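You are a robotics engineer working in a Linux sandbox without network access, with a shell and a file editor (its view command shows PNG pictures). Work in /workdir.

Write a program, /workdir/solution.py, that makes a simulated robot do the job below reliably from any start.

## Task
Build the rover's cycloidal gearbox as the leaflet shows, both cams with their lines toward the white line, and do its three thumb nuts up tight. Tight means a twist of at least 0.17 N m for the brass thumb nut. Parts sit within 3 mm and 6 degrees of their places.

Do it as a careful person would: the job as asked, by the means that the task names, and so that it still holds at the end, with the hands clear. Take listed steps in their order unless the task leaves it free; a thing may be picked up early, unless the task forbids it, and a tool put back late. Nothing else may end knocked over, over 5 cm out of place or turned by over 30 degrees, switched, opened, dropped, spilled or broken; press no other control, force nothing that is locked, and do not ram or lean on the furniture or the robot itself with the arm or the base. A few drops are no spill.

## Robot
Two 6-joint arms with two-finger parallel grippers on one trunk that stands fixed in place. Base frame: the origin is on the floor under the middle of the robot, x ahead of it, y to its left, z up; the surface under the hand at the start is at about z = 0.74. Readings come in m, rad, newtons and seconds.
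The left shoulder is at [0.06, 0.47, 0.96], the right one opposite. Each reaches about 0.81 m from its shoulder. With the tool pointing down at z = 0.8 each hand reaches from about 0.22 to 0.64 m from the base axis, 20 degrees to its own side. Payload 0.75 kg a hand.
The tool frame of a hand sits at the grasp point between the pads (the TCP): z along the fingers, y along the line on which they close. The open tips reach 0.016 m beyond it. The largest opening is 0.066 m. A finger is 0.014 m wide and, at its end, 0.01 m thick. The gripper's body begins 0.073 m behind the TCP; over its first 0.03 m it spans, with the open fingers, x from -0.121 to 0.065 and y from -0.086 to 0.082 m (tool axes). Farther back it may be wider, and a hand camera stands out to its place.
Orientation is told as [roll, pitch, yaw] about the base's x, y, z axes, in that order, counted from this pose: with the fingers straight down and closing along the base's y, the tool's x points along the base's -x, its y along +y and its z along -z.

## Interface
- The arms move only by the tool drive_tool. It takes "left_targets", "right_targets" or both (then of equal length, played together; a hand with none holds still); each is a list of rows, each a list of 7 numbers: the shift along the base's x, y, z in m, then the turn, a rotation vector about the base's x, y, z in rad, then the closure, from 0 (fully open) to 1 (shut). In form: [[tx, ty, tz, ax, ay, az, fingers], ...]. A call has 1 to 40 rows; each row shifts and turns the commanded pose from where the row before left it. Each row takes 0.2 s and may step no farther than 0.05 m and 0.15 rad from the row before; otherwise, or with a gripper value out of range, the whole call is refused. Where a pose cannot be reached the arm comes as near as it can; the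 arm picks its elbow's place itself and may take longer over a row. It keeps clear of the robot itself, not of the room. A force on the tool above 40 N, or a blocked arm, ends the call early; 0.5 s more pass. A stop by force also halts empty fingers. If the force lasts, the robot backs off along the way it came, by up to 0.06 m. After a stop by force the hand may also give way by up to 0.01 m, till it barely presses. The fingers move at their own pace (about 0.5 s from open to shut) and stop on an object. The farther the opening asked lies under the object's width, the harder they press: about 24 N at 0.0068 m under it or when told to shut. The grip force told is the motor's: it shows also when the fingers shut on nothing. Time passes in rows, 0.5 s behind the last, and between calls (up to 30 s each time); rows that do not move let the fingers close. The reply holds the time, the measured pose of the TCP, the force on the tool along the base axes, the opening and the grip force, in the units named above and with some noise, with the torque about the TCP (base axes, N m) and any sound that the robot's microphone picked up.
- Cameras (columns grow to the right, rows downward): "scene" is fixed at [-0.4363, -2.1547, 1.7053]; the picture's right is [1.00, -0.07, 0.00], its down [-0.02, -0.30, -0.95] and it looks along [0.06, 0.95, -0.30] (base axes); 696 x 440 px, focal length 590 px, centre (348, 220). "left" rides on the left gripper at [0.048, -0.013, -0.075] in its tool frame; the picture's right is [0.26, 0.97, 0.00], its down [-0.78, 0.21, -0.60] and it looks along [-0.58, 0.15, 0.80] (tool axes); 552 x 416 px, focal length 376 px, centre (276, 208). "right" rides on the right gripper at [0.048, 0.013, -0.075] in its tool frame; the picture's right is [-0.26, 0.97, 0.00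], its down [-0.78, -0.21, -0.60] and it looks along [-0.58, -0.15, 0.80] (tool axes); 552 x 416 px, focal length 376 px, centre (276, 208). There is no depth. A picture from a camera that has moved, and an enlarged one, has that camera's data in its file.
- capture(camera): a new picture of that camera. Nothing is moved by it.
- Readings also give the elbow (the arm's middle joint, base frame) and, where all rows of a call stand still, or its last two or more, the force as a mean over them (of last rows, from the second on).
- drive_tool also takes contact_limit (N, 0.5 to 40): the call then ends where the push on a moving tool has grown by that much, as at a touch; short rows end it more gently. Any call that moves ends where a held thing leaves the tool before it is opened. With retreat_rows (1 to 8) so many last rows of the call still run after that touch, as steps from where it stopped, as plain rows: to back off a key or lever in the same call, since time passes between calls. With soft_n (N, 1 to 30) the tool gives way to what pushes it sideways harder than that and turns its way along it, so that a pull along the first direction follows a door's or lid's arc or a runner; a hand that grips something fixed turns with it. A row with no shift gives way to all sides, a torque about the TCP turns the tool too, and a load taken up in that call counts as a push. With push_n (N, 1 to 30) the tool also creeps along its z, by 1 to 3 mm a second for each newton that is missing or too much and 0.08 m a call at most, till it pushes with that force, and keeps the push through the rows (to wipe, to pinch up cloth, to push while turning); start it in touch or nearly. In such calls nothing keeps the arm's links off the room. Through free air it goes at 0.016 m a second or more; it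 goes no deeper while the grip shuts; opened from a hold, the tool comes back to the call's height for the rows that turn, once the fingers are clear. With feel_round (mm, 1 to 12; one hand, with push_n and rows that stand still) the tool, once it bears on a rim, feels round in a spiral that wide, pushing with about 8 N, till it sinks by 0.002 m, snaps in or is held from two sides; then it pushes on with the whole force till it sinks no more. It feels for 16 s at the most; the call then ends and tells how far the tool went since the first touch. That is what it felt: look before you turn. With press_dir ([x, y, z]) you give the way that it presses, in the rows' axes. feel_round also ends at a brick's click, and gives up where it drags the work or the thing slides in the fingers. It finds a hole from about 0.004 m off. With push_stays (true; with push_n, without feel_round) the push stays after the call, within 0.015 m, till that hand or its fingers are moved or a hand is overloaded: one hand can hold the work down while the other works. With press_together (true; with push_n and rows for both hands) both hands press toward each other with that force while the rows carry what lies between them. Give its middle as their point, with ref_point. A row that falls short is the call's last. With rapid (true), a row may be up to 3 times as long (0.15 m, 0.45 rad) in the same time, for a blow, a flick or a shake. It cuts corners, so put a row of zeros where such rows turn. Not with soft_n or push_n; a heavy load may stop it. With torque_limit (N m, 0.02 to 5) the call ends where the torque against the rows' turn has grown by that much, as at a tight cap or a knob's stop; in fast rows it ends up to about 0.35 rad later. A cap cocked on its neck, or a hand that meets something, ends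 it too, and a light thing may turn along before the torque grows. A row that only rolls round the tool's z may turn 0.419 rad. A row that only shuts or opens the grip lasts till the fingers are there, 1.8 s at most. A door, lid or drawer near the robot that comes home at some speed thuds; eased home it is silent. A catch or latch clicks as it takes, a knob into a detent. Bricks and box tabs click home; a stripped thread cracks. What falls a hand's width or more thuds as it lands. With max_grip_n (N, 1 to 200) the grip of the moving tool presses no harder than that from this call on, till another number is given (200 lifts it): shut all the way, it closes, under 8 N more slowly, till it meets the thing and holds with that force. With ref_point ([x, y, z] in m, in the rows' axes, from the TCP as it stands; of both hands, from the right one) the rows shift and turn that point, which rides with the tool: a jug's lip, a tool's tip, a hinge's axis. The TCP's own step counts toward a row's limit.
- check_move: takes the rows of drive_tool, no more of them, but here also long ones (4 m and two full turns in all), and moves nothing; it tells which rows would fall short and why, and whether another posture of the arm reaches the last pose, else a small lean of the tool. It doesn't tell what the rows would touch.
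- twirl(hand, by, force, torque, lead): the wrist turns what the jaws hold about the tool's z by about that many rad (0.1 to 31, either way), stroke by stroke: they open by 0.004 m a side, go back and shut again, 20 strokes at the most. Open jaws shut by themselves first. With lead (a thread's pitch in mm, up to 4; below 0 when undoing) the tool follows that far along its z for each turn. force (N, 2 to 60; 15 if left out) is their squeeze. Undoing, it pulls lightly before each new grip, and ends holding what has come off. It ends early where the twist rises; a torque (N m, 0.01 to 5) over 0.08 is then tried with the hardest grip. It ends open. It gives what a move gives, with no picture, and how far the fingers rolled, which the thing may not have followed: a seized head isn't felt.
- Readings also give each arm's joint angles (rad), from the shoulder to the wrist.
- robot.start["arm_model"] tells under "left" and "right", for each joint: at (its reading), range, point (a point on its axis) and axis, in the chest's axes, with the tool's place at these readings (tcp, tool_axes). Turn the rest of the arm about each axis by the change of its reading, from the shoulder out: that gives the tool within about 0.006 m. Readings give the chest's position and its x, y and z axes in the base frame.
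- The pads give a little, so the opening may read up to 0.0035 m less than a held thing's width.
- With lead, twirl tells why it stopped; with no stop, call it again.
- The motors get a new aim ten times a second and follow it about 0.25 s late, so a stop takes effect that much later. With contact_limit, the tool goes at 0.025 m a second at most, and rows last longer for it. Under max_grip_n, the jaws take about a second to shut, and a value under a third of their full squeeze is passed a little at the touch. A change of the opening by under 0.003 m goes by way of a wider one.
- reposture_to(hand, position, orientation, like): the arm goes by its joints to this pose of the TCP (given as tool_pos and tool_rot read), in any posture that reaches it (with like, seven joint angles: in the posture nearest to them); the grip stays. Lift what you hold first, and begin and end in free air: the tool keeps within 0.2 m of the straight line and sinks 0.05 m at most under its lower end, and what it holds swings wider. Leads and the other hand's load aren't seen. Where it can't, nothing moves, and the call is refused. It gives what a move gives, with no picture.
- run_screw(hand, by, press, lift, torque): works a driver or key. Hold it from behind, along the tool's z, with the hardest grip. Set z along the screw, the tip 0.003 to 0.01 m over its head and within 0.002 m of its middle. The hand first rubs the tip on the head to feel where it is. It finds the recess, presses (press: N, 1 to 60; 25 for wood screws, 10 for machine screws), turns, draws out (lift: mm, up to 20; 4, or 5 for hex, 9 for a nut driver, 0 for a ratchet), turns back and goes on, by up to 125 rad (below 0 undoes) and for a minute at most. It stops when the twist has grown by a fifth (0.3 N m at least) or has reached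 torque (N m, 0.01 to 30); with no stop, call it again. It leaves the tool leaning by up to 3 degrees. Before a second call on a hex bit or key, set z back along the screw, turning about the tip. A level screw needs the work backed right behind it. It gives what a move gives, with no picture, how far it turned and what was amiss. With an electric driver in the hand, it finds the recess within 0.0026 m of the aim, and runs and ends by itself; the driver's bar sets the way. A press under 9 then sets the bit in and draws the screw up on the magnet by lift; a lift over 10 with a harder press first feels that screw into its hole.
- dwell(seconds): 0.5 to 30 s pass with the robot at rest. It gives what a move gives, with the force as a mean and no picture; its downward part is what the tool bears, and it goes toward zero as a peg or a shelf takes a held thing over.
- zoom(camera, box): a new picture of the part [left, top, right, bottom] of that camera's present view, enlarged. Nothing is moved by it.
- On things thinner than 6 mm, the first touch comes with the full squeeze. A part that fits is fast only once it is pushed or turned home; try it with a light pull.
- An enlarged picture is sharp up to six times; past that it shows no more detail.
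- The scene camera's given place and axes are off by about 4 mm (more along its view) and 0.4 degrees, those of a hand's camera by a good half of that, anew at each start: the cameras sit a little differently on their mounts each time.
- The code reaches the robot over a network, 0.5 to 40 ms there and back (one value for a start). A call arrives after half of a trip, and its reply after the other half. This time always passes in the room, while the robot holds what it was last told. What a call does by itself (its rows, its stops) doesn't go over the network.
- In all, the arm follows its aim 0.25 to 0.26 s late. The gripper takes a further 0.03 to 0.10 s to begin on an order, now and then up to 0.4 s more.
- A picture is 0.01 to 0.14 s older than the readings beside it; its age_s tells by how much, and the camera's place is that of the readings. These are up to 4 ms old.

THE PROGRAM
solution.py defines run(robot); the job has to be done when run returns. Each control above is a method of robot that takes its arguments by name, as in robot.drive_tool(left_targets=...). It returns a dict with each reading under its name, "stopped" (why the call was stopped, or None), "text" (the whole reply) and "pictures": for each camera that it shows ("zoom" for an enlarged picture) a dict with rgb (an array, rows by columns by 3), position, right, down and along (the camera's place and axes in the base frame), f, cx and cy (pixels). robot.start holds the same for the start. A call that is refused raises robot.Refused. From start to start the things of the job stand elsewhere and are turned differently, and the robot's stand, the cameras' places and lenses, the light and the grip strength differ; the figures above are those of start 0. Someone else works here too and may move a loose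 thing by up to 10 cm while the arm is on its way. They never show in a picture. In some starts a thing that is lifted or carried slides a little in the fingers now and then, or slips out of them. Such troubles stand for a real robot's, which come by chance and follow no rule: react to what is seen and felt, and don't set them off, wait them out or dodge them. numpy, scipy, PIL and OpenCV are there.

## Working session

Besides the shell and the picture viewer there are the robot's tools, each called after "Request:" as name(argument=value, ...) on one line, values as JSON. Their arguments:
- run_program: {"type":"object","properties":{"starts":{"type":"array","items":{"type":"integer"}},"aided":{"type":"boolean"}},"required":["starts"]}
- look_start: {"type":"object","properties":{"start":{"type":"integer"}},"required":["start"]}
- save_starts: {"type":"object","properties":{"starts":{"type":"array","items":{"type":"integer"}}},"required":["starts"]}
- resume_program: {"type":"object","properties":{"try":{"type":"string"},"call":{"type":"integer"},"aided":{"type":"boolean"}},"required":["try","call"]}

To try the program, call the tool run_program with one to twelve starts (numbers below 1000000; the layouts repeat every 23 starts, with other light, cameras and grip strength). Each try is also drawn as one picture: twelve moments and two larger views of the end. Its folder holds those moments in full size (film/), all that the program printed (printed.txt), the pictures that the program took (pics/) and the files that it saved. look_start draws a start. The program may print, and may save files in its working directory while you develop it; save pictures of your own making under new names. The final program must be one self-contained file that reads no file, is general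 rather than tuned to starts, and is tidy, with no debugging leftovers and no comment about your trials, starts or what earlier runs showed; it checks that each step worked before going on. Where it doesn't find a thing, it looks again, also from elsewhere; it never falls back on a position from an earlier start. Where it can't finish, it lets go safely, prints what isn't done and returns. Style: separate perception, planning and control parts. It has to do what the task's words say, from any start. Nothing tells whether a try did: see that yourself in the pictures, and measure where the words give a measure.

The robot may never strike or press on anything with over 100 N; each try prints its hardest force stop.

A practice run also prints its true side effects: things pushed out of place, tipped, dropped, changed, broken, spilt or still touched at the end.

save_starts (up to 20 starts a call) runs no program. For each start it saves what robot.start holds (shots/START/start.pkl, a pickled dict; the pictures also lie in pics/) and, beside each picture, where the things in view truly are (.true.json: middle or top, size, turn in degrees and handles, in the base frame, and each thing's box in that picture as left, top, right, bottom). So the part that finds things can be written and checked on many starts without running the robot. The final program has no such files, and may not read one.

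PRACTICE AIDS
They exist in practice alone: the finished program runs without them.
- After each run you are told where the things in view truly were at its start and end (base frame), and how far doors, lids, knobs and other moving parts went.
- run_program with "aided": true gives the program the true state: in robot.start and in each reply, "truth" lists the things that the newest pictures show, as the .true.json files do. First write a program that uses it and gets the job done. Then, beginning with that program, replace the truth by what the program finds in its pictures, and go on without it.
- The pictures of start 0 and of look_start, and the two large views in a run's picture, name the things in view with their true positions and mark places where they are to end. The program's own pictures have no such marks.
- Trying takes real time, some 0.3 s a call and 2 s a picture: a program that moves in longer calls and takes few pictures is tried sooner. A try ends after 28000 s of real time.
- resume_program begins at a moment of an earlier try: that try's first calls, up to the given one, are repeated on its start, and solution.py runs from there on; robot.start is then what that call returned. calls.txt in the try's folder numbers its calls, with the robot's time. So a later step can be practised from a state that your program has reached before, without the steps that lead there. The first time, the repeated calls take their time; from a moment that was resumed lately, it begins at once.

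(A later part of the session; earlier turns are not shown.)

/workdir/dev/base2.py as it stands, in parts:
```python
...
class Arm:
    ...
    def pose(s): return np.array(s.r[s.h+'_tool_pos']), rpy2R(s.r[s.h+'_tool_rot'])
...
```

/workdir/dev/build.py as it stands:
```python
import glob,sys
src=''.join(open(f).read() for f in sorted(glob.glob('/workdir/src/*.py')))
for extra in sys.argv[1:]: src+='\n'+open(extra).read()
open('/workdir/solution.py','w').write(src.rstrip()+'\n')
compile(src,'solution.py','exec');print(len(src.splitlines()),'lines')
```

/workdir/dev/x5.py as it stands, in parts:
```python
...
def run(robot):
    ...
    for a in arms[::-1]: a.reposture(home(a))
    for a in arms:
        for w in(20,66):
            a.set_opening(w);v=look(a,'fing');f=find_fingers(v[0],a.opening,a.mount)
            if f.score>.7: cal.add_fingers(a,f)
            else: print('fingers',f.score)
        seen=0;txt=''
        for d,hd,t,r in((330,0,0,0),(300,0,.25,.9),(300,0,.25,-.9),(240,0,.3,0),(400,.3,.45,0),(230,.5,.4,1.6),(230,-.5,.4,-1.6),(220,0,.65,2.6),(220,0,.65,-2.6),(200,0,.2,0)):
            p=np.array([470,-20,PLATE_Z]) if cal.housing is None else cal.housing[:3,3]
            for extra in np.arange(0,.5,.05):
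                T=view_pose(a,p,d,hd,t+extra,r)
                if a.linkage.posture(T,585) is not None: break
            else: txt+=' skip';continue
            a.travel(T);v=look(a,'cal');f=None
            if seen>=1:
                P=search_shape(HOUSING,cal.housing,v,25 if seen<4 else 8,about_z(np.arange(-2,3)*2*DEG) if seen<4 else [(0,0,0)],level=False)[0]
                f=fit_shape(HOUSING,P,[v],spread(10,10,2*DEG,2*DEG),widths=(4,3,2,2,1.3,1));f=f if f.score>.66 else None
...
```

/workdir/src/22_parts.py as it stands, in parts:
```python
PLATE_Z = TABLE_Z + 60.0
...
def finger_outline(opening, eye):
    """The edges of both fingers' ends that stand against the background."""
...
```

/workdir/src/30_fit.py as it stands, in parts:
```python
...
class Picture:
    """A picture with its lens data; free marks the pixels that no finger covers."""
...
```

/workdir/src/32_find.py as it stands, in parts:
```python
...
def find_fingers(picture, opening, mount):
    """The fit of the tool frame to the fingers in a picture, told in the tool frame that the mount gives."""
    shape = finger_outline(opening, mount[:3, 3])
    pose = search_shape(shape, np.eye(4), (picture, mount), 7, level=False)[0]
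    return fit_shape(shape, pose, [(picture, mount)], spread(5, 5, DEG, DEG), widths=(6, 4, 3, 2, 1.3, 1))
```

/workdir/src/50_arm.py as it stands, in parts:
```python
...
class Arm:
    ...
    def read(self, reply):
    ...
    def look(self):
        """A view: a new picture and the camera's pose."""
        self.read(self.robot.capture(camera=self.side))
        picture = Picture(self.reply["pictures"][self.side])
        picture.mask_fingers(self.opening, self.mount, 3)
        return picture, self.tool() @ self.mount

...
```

Request:
run_program(starts=[0,1,2,3,5,6,7,8,9,10])

```text
start 0: the program crashed; ended at 5 s after 4 calls; force stops 0; side effects: none; picture: runs/012_start0/film.png
truly, at the start (base frame, m): ball bearing middle [0.329, -0.073, 0.744], turned 72.0 degrees; orange lobed disc middle [0.398, 0.292, 0.744], turned 38.0 degrees; red cam middle [0.395, -0.195, 0.744], turned -34.0 degrees; ball bearing middle [0.514, -0.304, 0.744], turned -61.0 degrees; blue lobed disc middle [0.49, -0.219, 0.744], turned 167.0 degrees; white roller middle [0.478, 0.301, 0.751], turned 126.0 degrees; white roller middle [0.567, 0.367, 0.751], turned 75.0 degrees; white roller middle [0.519, 0.246, 0.751], turned -129.0 degrees; white roller middle [0.321, 0.126, 0.751], turned 136.0 degrees; white roller middle [0.548, 0.123, 0.751], turned -97.0 degrees; white roller middle [0.648, 0.239, 0.751], turned 3.0 degrees; white roller middle [0.373, 0.077, 0.751], turned -170.0 degrees; output hub middle [0.431, 0.158, 0.763], turned -77.0 degrees; green gearbox cover middle [0.402, -0.416, 0.744], turned 160.0 degrees; brass thumb nut middle [0.607, 0.016, 0.748], turned -168.0 degrees; brass thumb nut middle [0.362, 0.18, 0.748], turned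 2.0 degrees
truly, at the end (base frame, m): orange lobed disc middle [0.398, 0.292, 0.744], turned 38.0 degrees; red cam middle [0.395, -0.195, 0.744], turned -34.0 degrees; ball bearing middle [0.514, -0.304, 0.744], turned -61.0 degrees; blue lobed disc middle [0.49, -0.219, 0.744], turned 167.0 degrees; output hub middle [0.431, 0.158, 0.763], turned -77.0 degrees; green gearbox cover middle [0.402, -0.416, 0.744], turned 160.0 degrees; brass thumb nut middle [0.325, -0.122, 0.748], turned -126.0 degrees
Traceback (most recent call last):
  File "solution.py", line 877, in run
    a.set_opening(w);v=look(a,'fing');f=find_fingers(v[0],a.opening,a.mount)
                       ~~~~^^^^^^^^^^
  File "solution.py", line 873, in look
    v=a.look();out.append((tag,a.side,a.joints.copy(),a.opening,{k:w for k,w in a.reply['pictures'][a.side].items() if k!='rgb'}));return v
  File "solution.py", line 783, in look
    self.read(self.robot.capture(camera=self.side))
    ~~~~~~~~~^^^^^^^^^^^^^^^^^^^^^^^^^^^^^^^^^^^^^^
  File "solution.py", line 769, in read
    roll, pitch, yaw = reply[f"{self.side}_tool_rot"]
                       ~~~~~^^^^^^^^^^^^^^^^^^^^^^^^^
KeyError: 'left_tool_rot'

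start 1: the program crashed; ended at 5 s after 4 calls; force stops 0; side effects: none; picture: runs/012_start1/film.png
truly, at the start (base frame, m): gold cam middle [0.549, -0.134, 0.744], turned 163.0 degrees; ball bearing middle [0.322, 0.073, 0.744], turned -142.0 degrees; orange lobed disc middle [0.321, 0.289, 0.744], turned -61.0 degrees; red cam middle [0.401, 0.188, 0.744], turned 38.0 degrees; ball bearing middle [0.368, -0.289, 0.744], turned 153.0 degrees; blue lobed disc middle [0.489, -0.212, 0.744], turned 93.0 degrees; white roller middle [0.451, 0.128, 0.751], turned -108.0 degrees; white roller middle [0.56, 0.127, 0.751], turned 87.0 degrees; white roller middle [0.644, 0.238, 0.751], turned -99.0 degrees; white roller middle [0.475, 0.312, 0.751], turned 172.0 degrees; white roller middle [0.373, 0.015, 0.751], turned -149.0 degrees; white roller middle [0.525, 0.119, 0.751], turned 98.0 degrees; white roller middle [0.44, 0.212, 0.751], turned -47.0 degrees; output hub middle [0.516, 0.239, 0.763], turned -120.0 degrees; green gearbox cover middle [0.55, -0.373, 0.744], turned -162.0 degrees; brass thumb nut middle [0.367, -0.048, 0.748], turned -79.0 degrees
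truly, at the end (base frame, m): orange lobed disc middle [0.321, 0.289, 0.744], turned -61.0 degrees; red cam middle [0.401, 0.188, 0.744], turned 38.0 degrees; ball bearing middle [0.368, -0.289, 0.744], turned 153.0 degrees; white roller middle [0.44, 0.212, 0.751], turned -47.0 degrees; output hub middle [0.516, 0.239, 0.763], turned -120.0 degrees; green gearbox cover middle [0.55, -0.373, 0.744], turned -162.0 degrees; brass thumb nut middle [0.422, 0.283, 0.748], turned -63.0 degrees
Traceback (most recent call last):
  File "solution.py", line 877, in run
    a.set_opening(w);v=look(a,'fing');f=find_fingers(v[0],a.opening,a.mount)
                       ~~~~^^^^^^^^^^
  File "solution.py", line 873, in look
    v=a.look();out.append((tag,a.side,a.joints.copy(),a.opening,{k:w for k,w in a.reply['pictures'][a.side].items() if k!='rgb'}));return v
  File "solution.py", line 783, in look
    self.read(self.robot.capture(camera=self.side))
    ~~~~~~~~~^^^^^^^^^^^^^^^^^^^^^^^^^^^^^^^^^^^^^^
  File "solution.py", line 769, in read
    roll, pitch, yaw = reply[f"{self.side}_tool_rot"]
                       ~~~~~^^^^^^^^^^^^^^^^^^^^^^^^^
KeyError: 'left_tool_rot'

start 2: the program crashed; ended at 5 s after 4 calls; force stops 0; side effects: none; picture: runs/012_start2/film.png
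truly, at the start (base frame, m): gold cam middle [0.521, 0.011, 0.744], turned 159.0 degrees; ball bearing middle [0.311, 0.227, 0.744], turned -4.0 degrees; orange lobed disc middle [0.534, 0.255, 0.744], turned 12.0 degrees; red cam middle [0.469, -0.22, 0.744], turned -19.0 degrees; ball bearing middle [0.378, -0.255, 0.744], turned 85.0 degrees; blue lobed disc middle [0.304, -0.284, 0.744], turned -112.0 degrees; white roller middle [0.367, 0.311, 0.751], turned -167.0 degrees; white roller middle [0.435, 0.126, 0.751], turned 0.0 degrees; white roller middle [0.327, 0.167, 0.751], turned 9.0 degrees; white roller middle [0.288, -0.142, 0.751], turned 135.0 degrees; white roller middle [0.514, -0.056, 0.751], turned -162.0 degrees; white roller middle [0.522, 0.334, 0.751], turned 3.0 degrees; output hub middle [0.315, 0.073, 0.763], turned -178.0 degrees; green gearbox cover middle [0.498, -0.336, 0.744], turned -99.0 degrees; brass thumb nut middle [0.531, -0.146, 0.748], turned 50.0 degrees; brass thumb nut middle [0.281, -0.359, 0.748], turned 124.0 degrees
truly, at the end (base frame, m): ball bearing middle [0.311, 0.227, 0.744], turned -4.0 degrees; orange lobed disc middle [0.534, 0.255, 0.744], turned 12.0 degrees; ball bearing middle [0.378, -0.255, 0.744], turned 85.0 degrees; blue lobed disc middle [0.304, -0.284, 0.744], turned -112.0 degrees; white roller middle [0.367, 0.311, 0.751], turned -167.0 degrees; white roller middle [0.288, -0.142, 0.751], turned 135.0 degrees; white roller middle [0.514, -0.056, 0.751], turned -162.0 degrees; output hub middle [0.315, 0.073, 0.763], turned -178.0 degrees; green gearbox cover middle [0.498, -0.336, 0.744], turned -99.0 degrees; brass thumb nut middle [0.531, -0.146, 0.748], turned 50.0 degrees; brass thumb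 nut middle [0.281, -0.359, 0.748], turned 124.0 degrees; brass thumb nut middle [0.283, -0.032, 0.748], turned -81.0 degrees
Traceback (most recent call last):
  File "solution.py", line 877, in run
    a.set_opening(w);v=look(a,'fing');f=find_fingers(v[0],a.opening,a.mount)
                       ~~~~^^^^^^^^^^
  File "solution.py", line 873, in look
    v=a.look();out.append((tag,a.side,a.joints.copy(),a.opening,{k:w for k,w in a.reply['pictures'][a.side].items() if k!='rgb'}));return v
  File "solution.py", line 783, in look
    self.read(self.robot.capture(camera=self.side))
    ~~~~~~~~~^^^^^^^^^^^^^^^^^^^^^^^^^^^^^^^^^^^^^^
  File "solution.py", line 769, in read
    roll, pitch, yaw = reply[f"{self.side}_tool_rot"]
                       ~~~~~^^^^^^^^^^^^^^^^^^^^^^^^^
KeyError: 'left_tool_rot'

start 3: the program crashed; ended at 4 s after 4 calls; force stops 0; side effects: none; picture: runs/012_start3/film.png
truly, at the start (base frame, m): gold cam middle [0.406, 0.128, 0.744], turned 10.0 degrees; ball bearing middle [0.575, 0.052, 0.744], turned -144.0 degrees; orange lobed disc middle [0.641, 0.266, 0.744], turned 17.0 degrees; red cam middle [0.492, -0.303, 0.744], turned -90.0 degrees; ball bearing middle [0.349, -0.394, 0.744], turned 139.0 degrees; blue lobed disc middle [0.328, -0.157, 0.744], turned -130.0 degrees; white roller middle [0.669, 0.096, 0.751], turned 40.0 degrees; white roller middle [0.393, 0.172, 0.751], turned 180.0 degrees; white roller middle [0.435, 0.023, 0.751], turned -65.0 degrees; white roller middle [0.596, -0.038, 0.751], turned 68.0 degrees; white roller middle [0.446, 0.087, 0.751], turned -63.0 degrees; white roller middle [0.531, 0.167, 0.751], turned 27.0 degrees; white roller middle [0.468, 0.225, 0.751],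 turned 84.0 degrees; output hub middle [0.342, -0.029, 0.763], turned 32.0 degrees; green gearbox cover middle [0.546, -0.419, 0.744], turned -64.0 degrees; brass thumb nut middle [0.5, -0.212, 0.748], turned -102.0 degrees
truly, at the end (base frame, m): orange lobed disc middle [0.641, 0.266, 0.744], turned 17.0 degrees; ball bearing middle [0.349, -0.394, 0.744], turned 139.0 degrees; blue lobed disc middle [0.328, -0.157, 0.744], turned -130.0 degrees; white roller middle [0.468, 0.225, 0.751], turned 84.0 degrees; green gearbox cover middle [0.546, -0.419, 0.744], turned -64.0 degrees; brass thumb nut middle [0.348, -0.245, 0.748], turned -103.0 degrees
Traceback (most recent call last):
  File "solution.py", line 877, in run
    a.set_opening(w);v=look(a,'fing');f=find_fingers(v[0],a.opening,a.mount)
                       ~~~~^^^^^^^^^^
  File "solution.py", line 873, in look
    v=a.look();out.append((tag,a.side,a.joints.copy(),a.opening,{k:w for k,w in a.reply['pictures'][a.side].items() if k!='rgb'}));return v
  File "solution.py", line 783, in look
    self.read(self.robot.capture(camera=self.side))
    ~~~~~~~~~^^^^^^^^^^^^^^^^^^^^^^^^^^^^^^^^^^^^^^
  File "solution.py", line 769, in read
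    roll, pitch, yaw = reply[f"{self.side}_tool_rot"]
                       ~~~~~^^^^^^^^^^^^^^^^^^^^^^^^^
KeyError: 'left_tool_rot'

start 5: the program crashed; ended at 5 s after 4 calls; force stops 0; side effects: none; picture: runs/012_start5/film.png
truly, at the start (base frame, m): gold cam middle [0.507, 0.317, 0.744], turned -7.0 degrees; ball bearing middle [0.319, -0.024, 0.744], turned -19.0 degrees; orange lobed disc middle [0.528, 0.162, 0.744], turned -102.0 degrees; red cam middle [0.511, -0.175, 0.744], turned 24.0 degrees; blue lobed disc middle [0.587, 0.053, 0.744], turned -120.0 degrees; white roller middle [0.439, 0.364, 0.751], turned 36.0 degrees; white roller middle [0.555, 0.354, 0.751], turned 91.0 degrees; white roller middle [0.308, 0.042, 0.751], turned 147.0 degrees; output hub middle [0.491, 0.258, 0.763], turned 169.0 degrees; green gearbox cover middle [0.388, -0.284, 0.744], turned 126.0 degrees; brass thumb nut middle [0.444, 0.132, 0.748], turned -64.0 degrees; brass thumb nut middle [0.361, -0.128, 0.748], turned 85.0 degrees; brass thumb nut middle [0.61, -0.073, 0.748], turned 171.0 degrees; gearbox leaflet middle [0.766, -0.061, 0.873], turned -83.0 degrees
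truly, at the end (base frame, m): orange lobed disc middle [0.528, 0.162, 0.744], turned -102.0 degrees; red cam middle [0.511, -0.175, 0.744], turned 24.0 degrees; ball bearing middle [0.382, 0.198, 0.744], turned 167.0 degrees; blue lobed disc middle [0.587, 0.053, 0.744], turned -120.0 degrees; white roller middle [0.385, 0.343, 0.751], turned 54.0 degrees; white roller middle [0.352, 0.425, 0.751], turned 160.0 degrees; output hub middle [0.491, 0.258, 0.763], turned 169.0 degrees; green gearbox cover middle [0.388, -0.284, 0.744], turned 126.0 degrees; brass thumb nut middle [0.361, -0.128, 0.748], turned 85.0 degrees; brass thumb nut middle [0.61, -0.073, 0.748], turned 171.0 degrees
Traceback (most recent call last):
  File "solution.py", line 877, in run
    a.set_opening(w);v=look(a,'fing');f=find_fingers(v[0],a.opening,a.mount)
                       ~~~~^^^^^^^^^^
  File "solution.py", line 873, in look
    v=a.look();out.append((tag,a.side,a.joints.copy(),a.opening,{k:w for k,w in a.reply['pictures'][a.side].items() if k!='rgb'}));return v
  File "solution.py", line 783, in look
    self.read(self.robot.capture(camera=self.side))
    ~~~~~~~~~^^^^^^^^^^^^^^^^^^^^^^^^^^^^^^^^^^^^^^
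  File "solution.py", line 769, in read
    roll, pitch, yaw = reply[f"{self.side}_tool_rot"]
                       ~~~~~^^^^^^^^^^^^^^^^^^^^^^^^^
KeyError: 'left_tool_rot'

start 6: the program crashed; ended at 5 s after 4 calls; force stops 0; side effects: none; picture: runs/012_start6/film.png
truly, at the start (base frame, m): ball bearing middle [0.382, 0.226, 0.744], turned 31.0 degrees; orange lobed disc middle [0.236, -0.019, 0.744], turned 8.0 degrees; red cam middle [0.235, -0.152, 0.744], turned -43.0 degrees; ball bearing middle [0.351, 0.173, 0.744], turned -103.0 degrees; blue lobed disc middle [0.479, -0.147, 0.744], turned -53.0 degrees; white roller middle [0.268, 0.318, 0.751], turned -163.0 degrees; white roller middle [0.397, 0.274, 0.751], turned 4.0 degrees; white roller middle [0.513, 0.293, 0.751], turned 148.0 degrees; white roller middle [0.387, 0.363, 0.751], turned -27.0 degrees; output hub middle [0.533, 0.044, 0.763], turned -148.0 degrees; green gearbox cover middle [0.395, -0.323, 0.744], turned -25.0 degrees; brass thumb nut middle [0.278, 0.052, 0.748], turned -142.0 degrees; brass thumb nut middle [0.332, 0.291, 0.748], turned -104.0 degrees; brass thumb nut middle [0.285, -0.091, 0.748], turned -63.0 degrees; gearbox leaflet middle [0.696, -0.005, 0.873], turned -94.0 degrees
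truly, at the end (base frame, m): ball bearing middle [0.382, 0.226, 0.744], turned 31.0 degrees; white roller middle [0.397, 0.274, 0.751], turned 4.0 degrees; white roller middle [0.387, 0.363, 0.751], turned -27.0 degrees; output hub middle [0.533, 0.044, 0.763], turned -148.0 degrees; green gearbox cover middle [0.395, -0.323, 0.744], turned -25.0 degrees; brass thumb nut middle [0.332, 0.291, 0.748], turned -104.0 degrees
Traceback (most recent call last):
  File "solution.py", line 877, in run
    a.set_opening(w);v=look(a,'fing');f=find_fingers(v[0],a.opening,a.mount)
                       ~~~~^^^^^^^^^^
  File "solution.py", line 873, in look
    v=a.look();out.append((tag,a.side,a.joints.copy(),a.opening,{k:w for k,w in a.reply['pictures'][a.side].items() if k!='rgb'}));return v
  File "solution.py", line 783, in look
    self.read(self.robot.capture(camera=self.side))
    ~~~~~~~~~^^^^^^^^^^^^^^^^^^^^^^^^^^^^^^^^^^^^^^
  File "solution.py", line 769, in read
    roll, pitch, yaw = reply[f"{self.side}_tool_rot"]
                       ~~~~~^^^^^^^^^^^^^^^^^^^^^^^^^
KeyError: 'left_tool_rot'

start 7: the program crashed; ended at 5 s after 4 calls; force stops 0; side effects: none; picture: runs/012_start7/film.png
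truly, at the start (base frame, m): gold cam middle [0.538, 0.048, 0.744], turned 42.0 degrees; ball bearing middle [0.455, 0.174, 0.744], turned 10.0 degrees; orange lobed disc middle [0.249, 0.114, 0.744], turned -106.0 degrees; red cam middle [0.456, -0.286, 0.744], turned -20.0 degrees; ball bearing middle [0.312, -0.316, 0.744], turned -124.0 degrees; blue lobed disc middle [0.261, -0.166, 0.744], turned 90.0 degrees; white roller middle [0.337, 0.231, 0.751], turned -95.0 degrees; white roller middle [0.291, 0.238, 0.751], turned -32.0 degrees; white roller middle [0.31, 0.294, 0.751], turned 162.0 degrees; white roller middle [0.393, 0.042, 0.751], turned -70.0 degrees; white roller middle [0.434, 0.314, 0.751], turned 150.0 degrees; white roller middle [0.46, 0.038, 0.751], turned -62.0 degrees; white roller middle [0.529, 0.13, 0.751], turned 55.0 degrees; output hub middle [0.541, -0.038, 0.763], turned -91.0 degrees; green gearbox cover middle [0.432, -0.457, 0.744], turned -67.0 degrees; brass thumb nut middle [0.327, 0.076, 0.748], turned -170.0 degrees
truly, at the end (base frame, m): orange lobed disc middle [0.249, 0.114, 0.744], turned -106.0 degrees; ball bearing middle [0.312, -0.316, 0.744], turned -124.0 degrees; blue lobed disc middle [0.261, -0.166, 0.744], turned 90.0 degrees; white roller middle [0.337, 0.231, 0.751], turned -95.0 degrees; white roller middle [0.434, 0.314, 0.751], turned 150.0 degrees; white roller middle [0.529, 0.13, 0.751], turned 55.0 degrees; output hub middle [0.541, -0.038, 0.763], turned -91.0 degrees; green gearbox cover middle [0.432, -0.457, 0.744], turned -67.0 degrees; brass thumb nut middle [0.327, 0.076, 0.748], turned -170.0 degrees; brass thumb nut middle [0.542, -0.23, 0.748], turned 12.0 degrees; brass thumb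 nut middle [0.29, -0.034, 0.748], turned -133.0 degrees
Traceback (most recent call last):
  File "solution.py", line 877, in run
    a.set_opening(w);v=look(a,'fing');f=find_fingers(v[0],a.opening,a.mount)
                       ~~~~^^^^^^^^^^
  File "solution.py", line 873, in look
    v=a.look();out.append((tag,a.side,a.joints.copy(),a.opening,{k:w for k,w in a.reply['pictures'][a.side].items() if k!='rgb'}));return v
  File "solution.py", line 783, in look
    self.read(self.robot.capture(camera=self.side))
    ~~~~~~~~~^^^^^^^^^^^^^^^^^^^^^^^^^^^^^^^^^^^^^^
  File "solution.py", line 769, in read
    roll, pitch, yaw = reply[f"{self.side}_tool_rot"]
                       ~~~~~^^^^^^^^^^^^^^^^^^^^^^^^^
KeyError: 'left_tool_rot'

start 8: the program crashed; ended at 5 s after 4 calls; force stops 0; side effects: none; picture: runs/012_start8/film.png
truly, at the start (base frame, m): gold cam middle [0.32, -0.183, 0.744], turned -106.0 degrees; ball bearing middle [0.356, 0.251, 0.744], turned 107.0 degrees; orange lobed disc middle [0.588, -0.071, 0.744], turned -73.0 degrees; ball bearing middle [0.358, -0.257, 0.744], turned 82.0 degrees; blue lobed disc middle [0.357, -0.364, 0.744], turned 171.0 degrees; white roller middle [0.42, 0.096, 0.751], turned 88.0 degrees; white roller middle [0.426, 0.359, 0.751], turned -13.0 degrees; white roller middle [0.411, 0.15, 0.751], turned -10.0 degrees; white roller middle [0.292, 0.266, 0.751], turned 25.0 degrees; white roller middle [0.563, 0.057, 0.751], turned 70.0 degrees; white roller middle [0.404, 0.211, 0.751], turned 165.0 degrees; white roller middle [0.4, 0.313, 0.751], turned -62.0 degrees; output hub middle [0.48, 0.255, 0.763], turned 92.0 degrees; green gearbox cover middle [0.518, -0.406, 0.744],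 turned -64.0 degrees; brass thumb nut middle [0.399, -0.19, 0.748], turned 15.0 degrees; brass thumb nut middle [0.573, -0.168, 0.748], turned 177.0 degrees
truly, at the end (base frame, m): ball bearing middle [0.356, 0.251, 0.744], turned 107.0 degrees; orange lobed disc middle [0.588, -0.071, 0.744], turned -73.0 degrees; ball bearing middle [0.358, -0.257, 0.744], turned 82.0 degrees; blue lobed disc middle [0.357, -0.364, 0.744], turned 171.0 degrees; white roller middle [0.426, 0.359, 0.751], turned -13.0 degrees; white roller middle [0.404, 0.211, 0.751], turned 165.0 degrees; white roller middle [0.4, 0.313, 0.751], turned -62.0 degrees; output hub middle [0.48, 0.255, 0.763], turned 92.0 degrees; green gearbox cover middle [0.518, -0.406, 0.744], turned -64.0 degrees; brass thumb nut middle [0.399, -0.19, 0.748], turned 15.0 degrees; brass thumb nut middle [0.573, -0.168, 0.748], turned 177.0 degrees
Traceback (most recent call last):
  File "solution.py", line 877, in run
    a.set_opening(w);v=look(a,'fing');f=find_fingers(v[0],a.opening,a.mount)
                       ~~~~^^^^^^^^^^
  File "solution.py", line 873, in look
    v=a.look();out.append((tag,a.side,a.joints.copy(),a.opening,{k:w for k,w in a.reply['pictures'][a.side].items() if k!='rgb'}));return v
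  File "solution.py", line 783, in look
    self.read(self.robot.capture(camera=self.side))
    ~~~~~~~~~^^^^^^^^^^^^^^^^^^^^^^^^^^^^^^^^^^^^^^
  File "solution.py", line 769, in read
    roll, pitch, yaw = reply[f"{self.side}_tool_rot"]
                       ~~~~~^^^^^^^^^^^^^^^^^^^^^^^^^
KeyError: 'left_tool_rot'

start 9: the program crashed; ended at 5 s after 4 calls; force stops 0; side effects: none; picture: runs/012_start9/film.png
truly, at the start (base frame, m): gold cam middle [0.351, 0.038, 0.744], turned -59.0 degrees; ball bearing middle [0.379, -0.08, 0.744], turned -158.0 degrees; orange lobed disc middle [0.525, 0.405, 0.744], turned 57.0 degrees; red cam middle [0.608, -0.127, 0.744], turned 27.0 degrees; ball bearing middle [0.537, -0.115, 0.744], turned -133.0 degrees; blue lobed disc middle [0.403, -0.229, 0.744], turned 87.0 degrees; white roller middle [0.454, 0.359, 0.751], turned 22.0 degrees; white roller middle [0.372, 0.25, 0.751], turned 106.0 degrees; white roller middle [0.407, 0.324, 0.751], turned 169.0 degrees; white roller middle [0.374, 0.204, 0.751], turned 27.0 degrees; white roller middle [0.434, 0.407, 0.751], turned 80.0 degrees; white roller middle [0.572, 0.242, 0.751], turned -76.0 degrees; white roller middle [0.527, 0.319, 0.751], turned -152.0 degrees; output hub middle [0.432, 0.471, 0.763], turned -92.0 degrees; green gearbox cover middle [0.517, -0.291, 0.744], turned 90.0 degrees; brass thumb nut middle [0.598, 0.369, 0.748], turned -17.0 degrees
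truly, at the end (base frame, m): orange lobed disc middle [0.525, 0.405, 0.744], turned 57.0 degrees; blue lobed disc middle [0.403, -0.229, 0.744], turned 87.0 degrees; white roller middle [0.372, 0.25, 0.751], turned 106.0 degrees; white roller middle [0.407, 0.324, 0.751], turned 169.0 degrees; white roller middle [0.374, 0.204, 0.751], turned 27.0 degrees; output hub middle [0.432, 0.471, 0.763], turned -92.0 degrees; green gearbox cover middle [0.517, -0.291, 0.744], turned 90.0 degrees; brass thumb nut middle [0.478, 0.21, 0.748], turned 95.0 degrees; solder reel middle [0.26, -0.755, 0.755], turned -110.0 degrees
Traceback (most recent call last):
  File "solution.py", line 877, in run
    a.set_opening(w);v=look(a,'fing');f=find_fingers(v[0],a.opening,a.mount)
                       ~~~~^^^^^^^^^^
  File "solution.py", line 873, in look
    v=a.look();out.append((tag,a.side,a.joints.copy(),a.opening,{k:w for k,w in a.reply['pictures'][a.side].items() if k!='rgb'}));return v
  File "solution.py", line 783, in look
    self.read(self.robot.capture(camera=self.side))
    ~~~~~~~~~^^^^^^^^^^^^^^^^^^^^^^^^^^^^^^^^^^^^^^
  File "solution.py", line 769, in read
    roll, pitch, yaw = reply[f"{self.side}_tool_rot"]
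                       ~~~~~^^^^^^^^^^^^^^^^^^^^^^^^^
KeyError: 'left_tool_rot'

start 10: the program crashed; ended at 5 s after 4 calls; force stops 0; side effects: none; picture: runs/012_start10/film.png
truly, at the start (base frame, m): gold cam middle [0.509, 0.299, 0.744], turned 17.0 degrees; ball bearing middle [0.657, 0.125, 0.744], turned -75.0 degrees; orange lobed disc middle [0.481, 0.191, 0.744], turned 85.0 degrees; red cam middle [0.561, -0.203, 0.744], turned 47.0 degrees; ball bearing middle [0.367, -0.128, 0.744], turned 96.0 degrees; blue lobed disc middle [0.466, -0.206, 0.744], turned 22.0 degrees; white roller middle [0.514, 0.391, 0.751], turned -92.0 degrees; white roller middle [0.469, 0.259, 0.751], turned 55.0 degrees; white roller middle [0.412, 0.082, 0.751], turned 39.0 degrees; white roller middle [0.589, 0.252, 0.751], turned 141.0 degrees; white roller middle [0.355, 0.075, 0.751], turned 112.0 degrees; white roller middle [0.418, 0.25, 0.751], turned 106.0 degrees; output hub middle [0.664, -0.073, 0.763], turned 172.0 degrees; green gearbox cover middle [0.654, -0.352, 0.744], turned -148.0 degrees; brass thumb nut middle [0.354, -0.279, 0.748], turned -102.0 degrees; brass thumb nut middle [0.385, -0.048, 0.748], turned 31.0 degrees
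truly, at the end (base frame, m): orange lobed disc middle [0.481, 0.191, 0.744], turned 85.0 degrees; ball bearing middle [0.367, -0.128, 0.744], turned 96.0 degrees; blue lobed disc middle [0.466, -0.206, 0.744], turned 22.0 degrees; white roller middle [0.469, 0.259, 0.751], turned 55.0 degrees; white roller middle [0.418, 0.25, 0.751], turned 106.0 degrees; output hub middle [0.664, -0.073, 0.763], turned 172.0 degrees; green gearbox cover middle [0.654, -0.352, 0.744], turned -148.0 degrees; brass thumb nut middle [0.354, -0.279, 0.748], turned -102.0 degrees; brass thumb nut middle [0.668, -0.141, 0.748], turned 21.0 degrees
Traceback (most recent call last):
  File "solution.py", line 877, in run
    a.set_opening(w);v=look(a,'fing');f=find_fingers(v[0],a.opening,a.mount)
                       ~~~~^^^^^^^^^^
  File "solution.py", line 873, in look
    v=a.look();out.append((tag,a.side,a.joints.copy(),a.opening,{k:w for k,w in a.reply['pictures'][a.side].items() if k!='rgb'}));return v
  File "solution.py", line 783, in look
    self.read(self.robot.capture(camera=self.side))
    ~~~~~~~~~^^^^^^^^^^^^^^^^^^^^^^^^^^^^^^^^^^^^^^
  File "solution.py", line 769, in read
    roll, pitch, yaw = reply[f"{self.side}_tool_rot"]
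                       ~~~~~^^^^^^^^^^^^^^^^^^^^^^^^^
KeyError: 'left_tool_rot'
```

```bash
cd /workdir && python - <<'EOF'
s=open('src/50_arm.py').read()
s=s.replace('''        self.read(self.robot.capture(camera=self.side))
        picture = Picture(self.reply["pictures"][self.side])
''','''        picture = Picture(self.robot.capture(camera=self.side)["pictures"][self.side])
''').replace('''A view: a new picture and the camera's pose.''','''A view: a new picture and the camera's pose. It follows a move, which leaves fresh readings.''')
open('src/50_arm.py','w').write(s)
s=open('dev/x5.py').read()
s=s.replace("{k:w for k,w in a.reply['pictures'][a.side].items() if k!='rgb'}","dict(f=v[0].f,cx=v[0].centre[0]+.5,cy=v[0].centre[1]+.5)").replace("[470,-20,PLATE_Z]","[450,-20,PLATE_Z]")
open('dev/x5.py','w').write(s)
EOF
python dev/build.py dev/x5.py
```

```text
905 lines
```

Request:
run_program(starts=[1])

```text
start 1: the program ran to its end; ended at 172 s after 90 calls; force stops 0; side effects: none; picture: runs/013_start1/film.png
truly, at the start (base frame, m): gold cam middle [0.549, -0.134, 0.744], turned 163.0 degrees; ball bearing middle [0.322, 0.073, 0.744], turned -142.0 degrees; orange lobed disc middle [0.321, 0.289, 0.744], turned -61.0 degrees; red cam middle [0.401, 0.188, 0.744], turned 38.0 degrees; ball bearing middle [0.368, -0.289, 0.744], turned 153.0 degrees; blue lobed disc middle [0.489, -0.212, 0.744], turned 93.0 degrees; white roller middle [0.451, 0.128, 0.751], turned -108.0 degrees; white roller middle [0.56, 0.127, 0.751], turned 87.0 degrees; white roller middle [0.644, 0.238, 0.751], turned -99.0 degrees; white roller middle [0.475, 0.312, 0.751], turned 172.0 degrees; white roller middle [0.373, 0.015, 0.751], turned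 -149.0 degrees; white roller middle [0.525, 0.119, 0.751], turned 98.0 degrees; white roller middle [0.44, 0.212, 0.751], turned -47.0 degrees; output hub middle [0.516, 0.239, 0.763], turned -120.0 degrees; green gearbox cover middle [0.55, -0.373, 0.744], turned -162.0 degrees; brass thumb nut middle [0.367, -0.048, 0.748], turned -79.0 degrees
truly, at the end (base frame, m): orange lobed disc middle [0.321, 0.289, 0.744], turned -61.0 degrees; ball bearing middle [0.368, -0.289, 0.744], turned 153.0 degrees; output hub middle [0.516, 0.239, 0.763], turned -120.0 degrees; green gearbox cover middle [0.55, -0.373, 0.744], turned -162.0 degrees
fingers 0.0
fingers 0.0
left  * 0.82(0.0) 0.83(4.0) 0.82(1.2) 0.84(1.2) 0.82(1.2) 0.83(0.6) 0.86(0.6) 0.85(0.6) 0.85(0.8) 0.88(1.0)
fingers 0.0
fingers 0.0
right  * 0.89(31.3) 0.84(3.4) 0.87(0.7) 0.85(0.6) 0.85(0.7) 0.81(0.6) 0.86(0.3) 0.83(0.6) 0.84(0.6) 0.87(0.7)
[-35.  -5.  -7. 107.   8.  -1.] [  6.  -3.  -1. -39.   9.  34.] [501.05  -4.97  -1.58]
```

```bash
cd /workdir && python - <<'EOF'
s=open('src/32_find.py').read()
s=s.replace('''    shape = finger_outline(opening, mount[:3, 3])
''','''    shape = finger_outline(opening, mount[:3, 3])
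    picture.free[:] = True
''')
open('src/32_find.py','w').write(s)
EOF
python dev/build.py dev/x5.py
```

```text
906 lines
```

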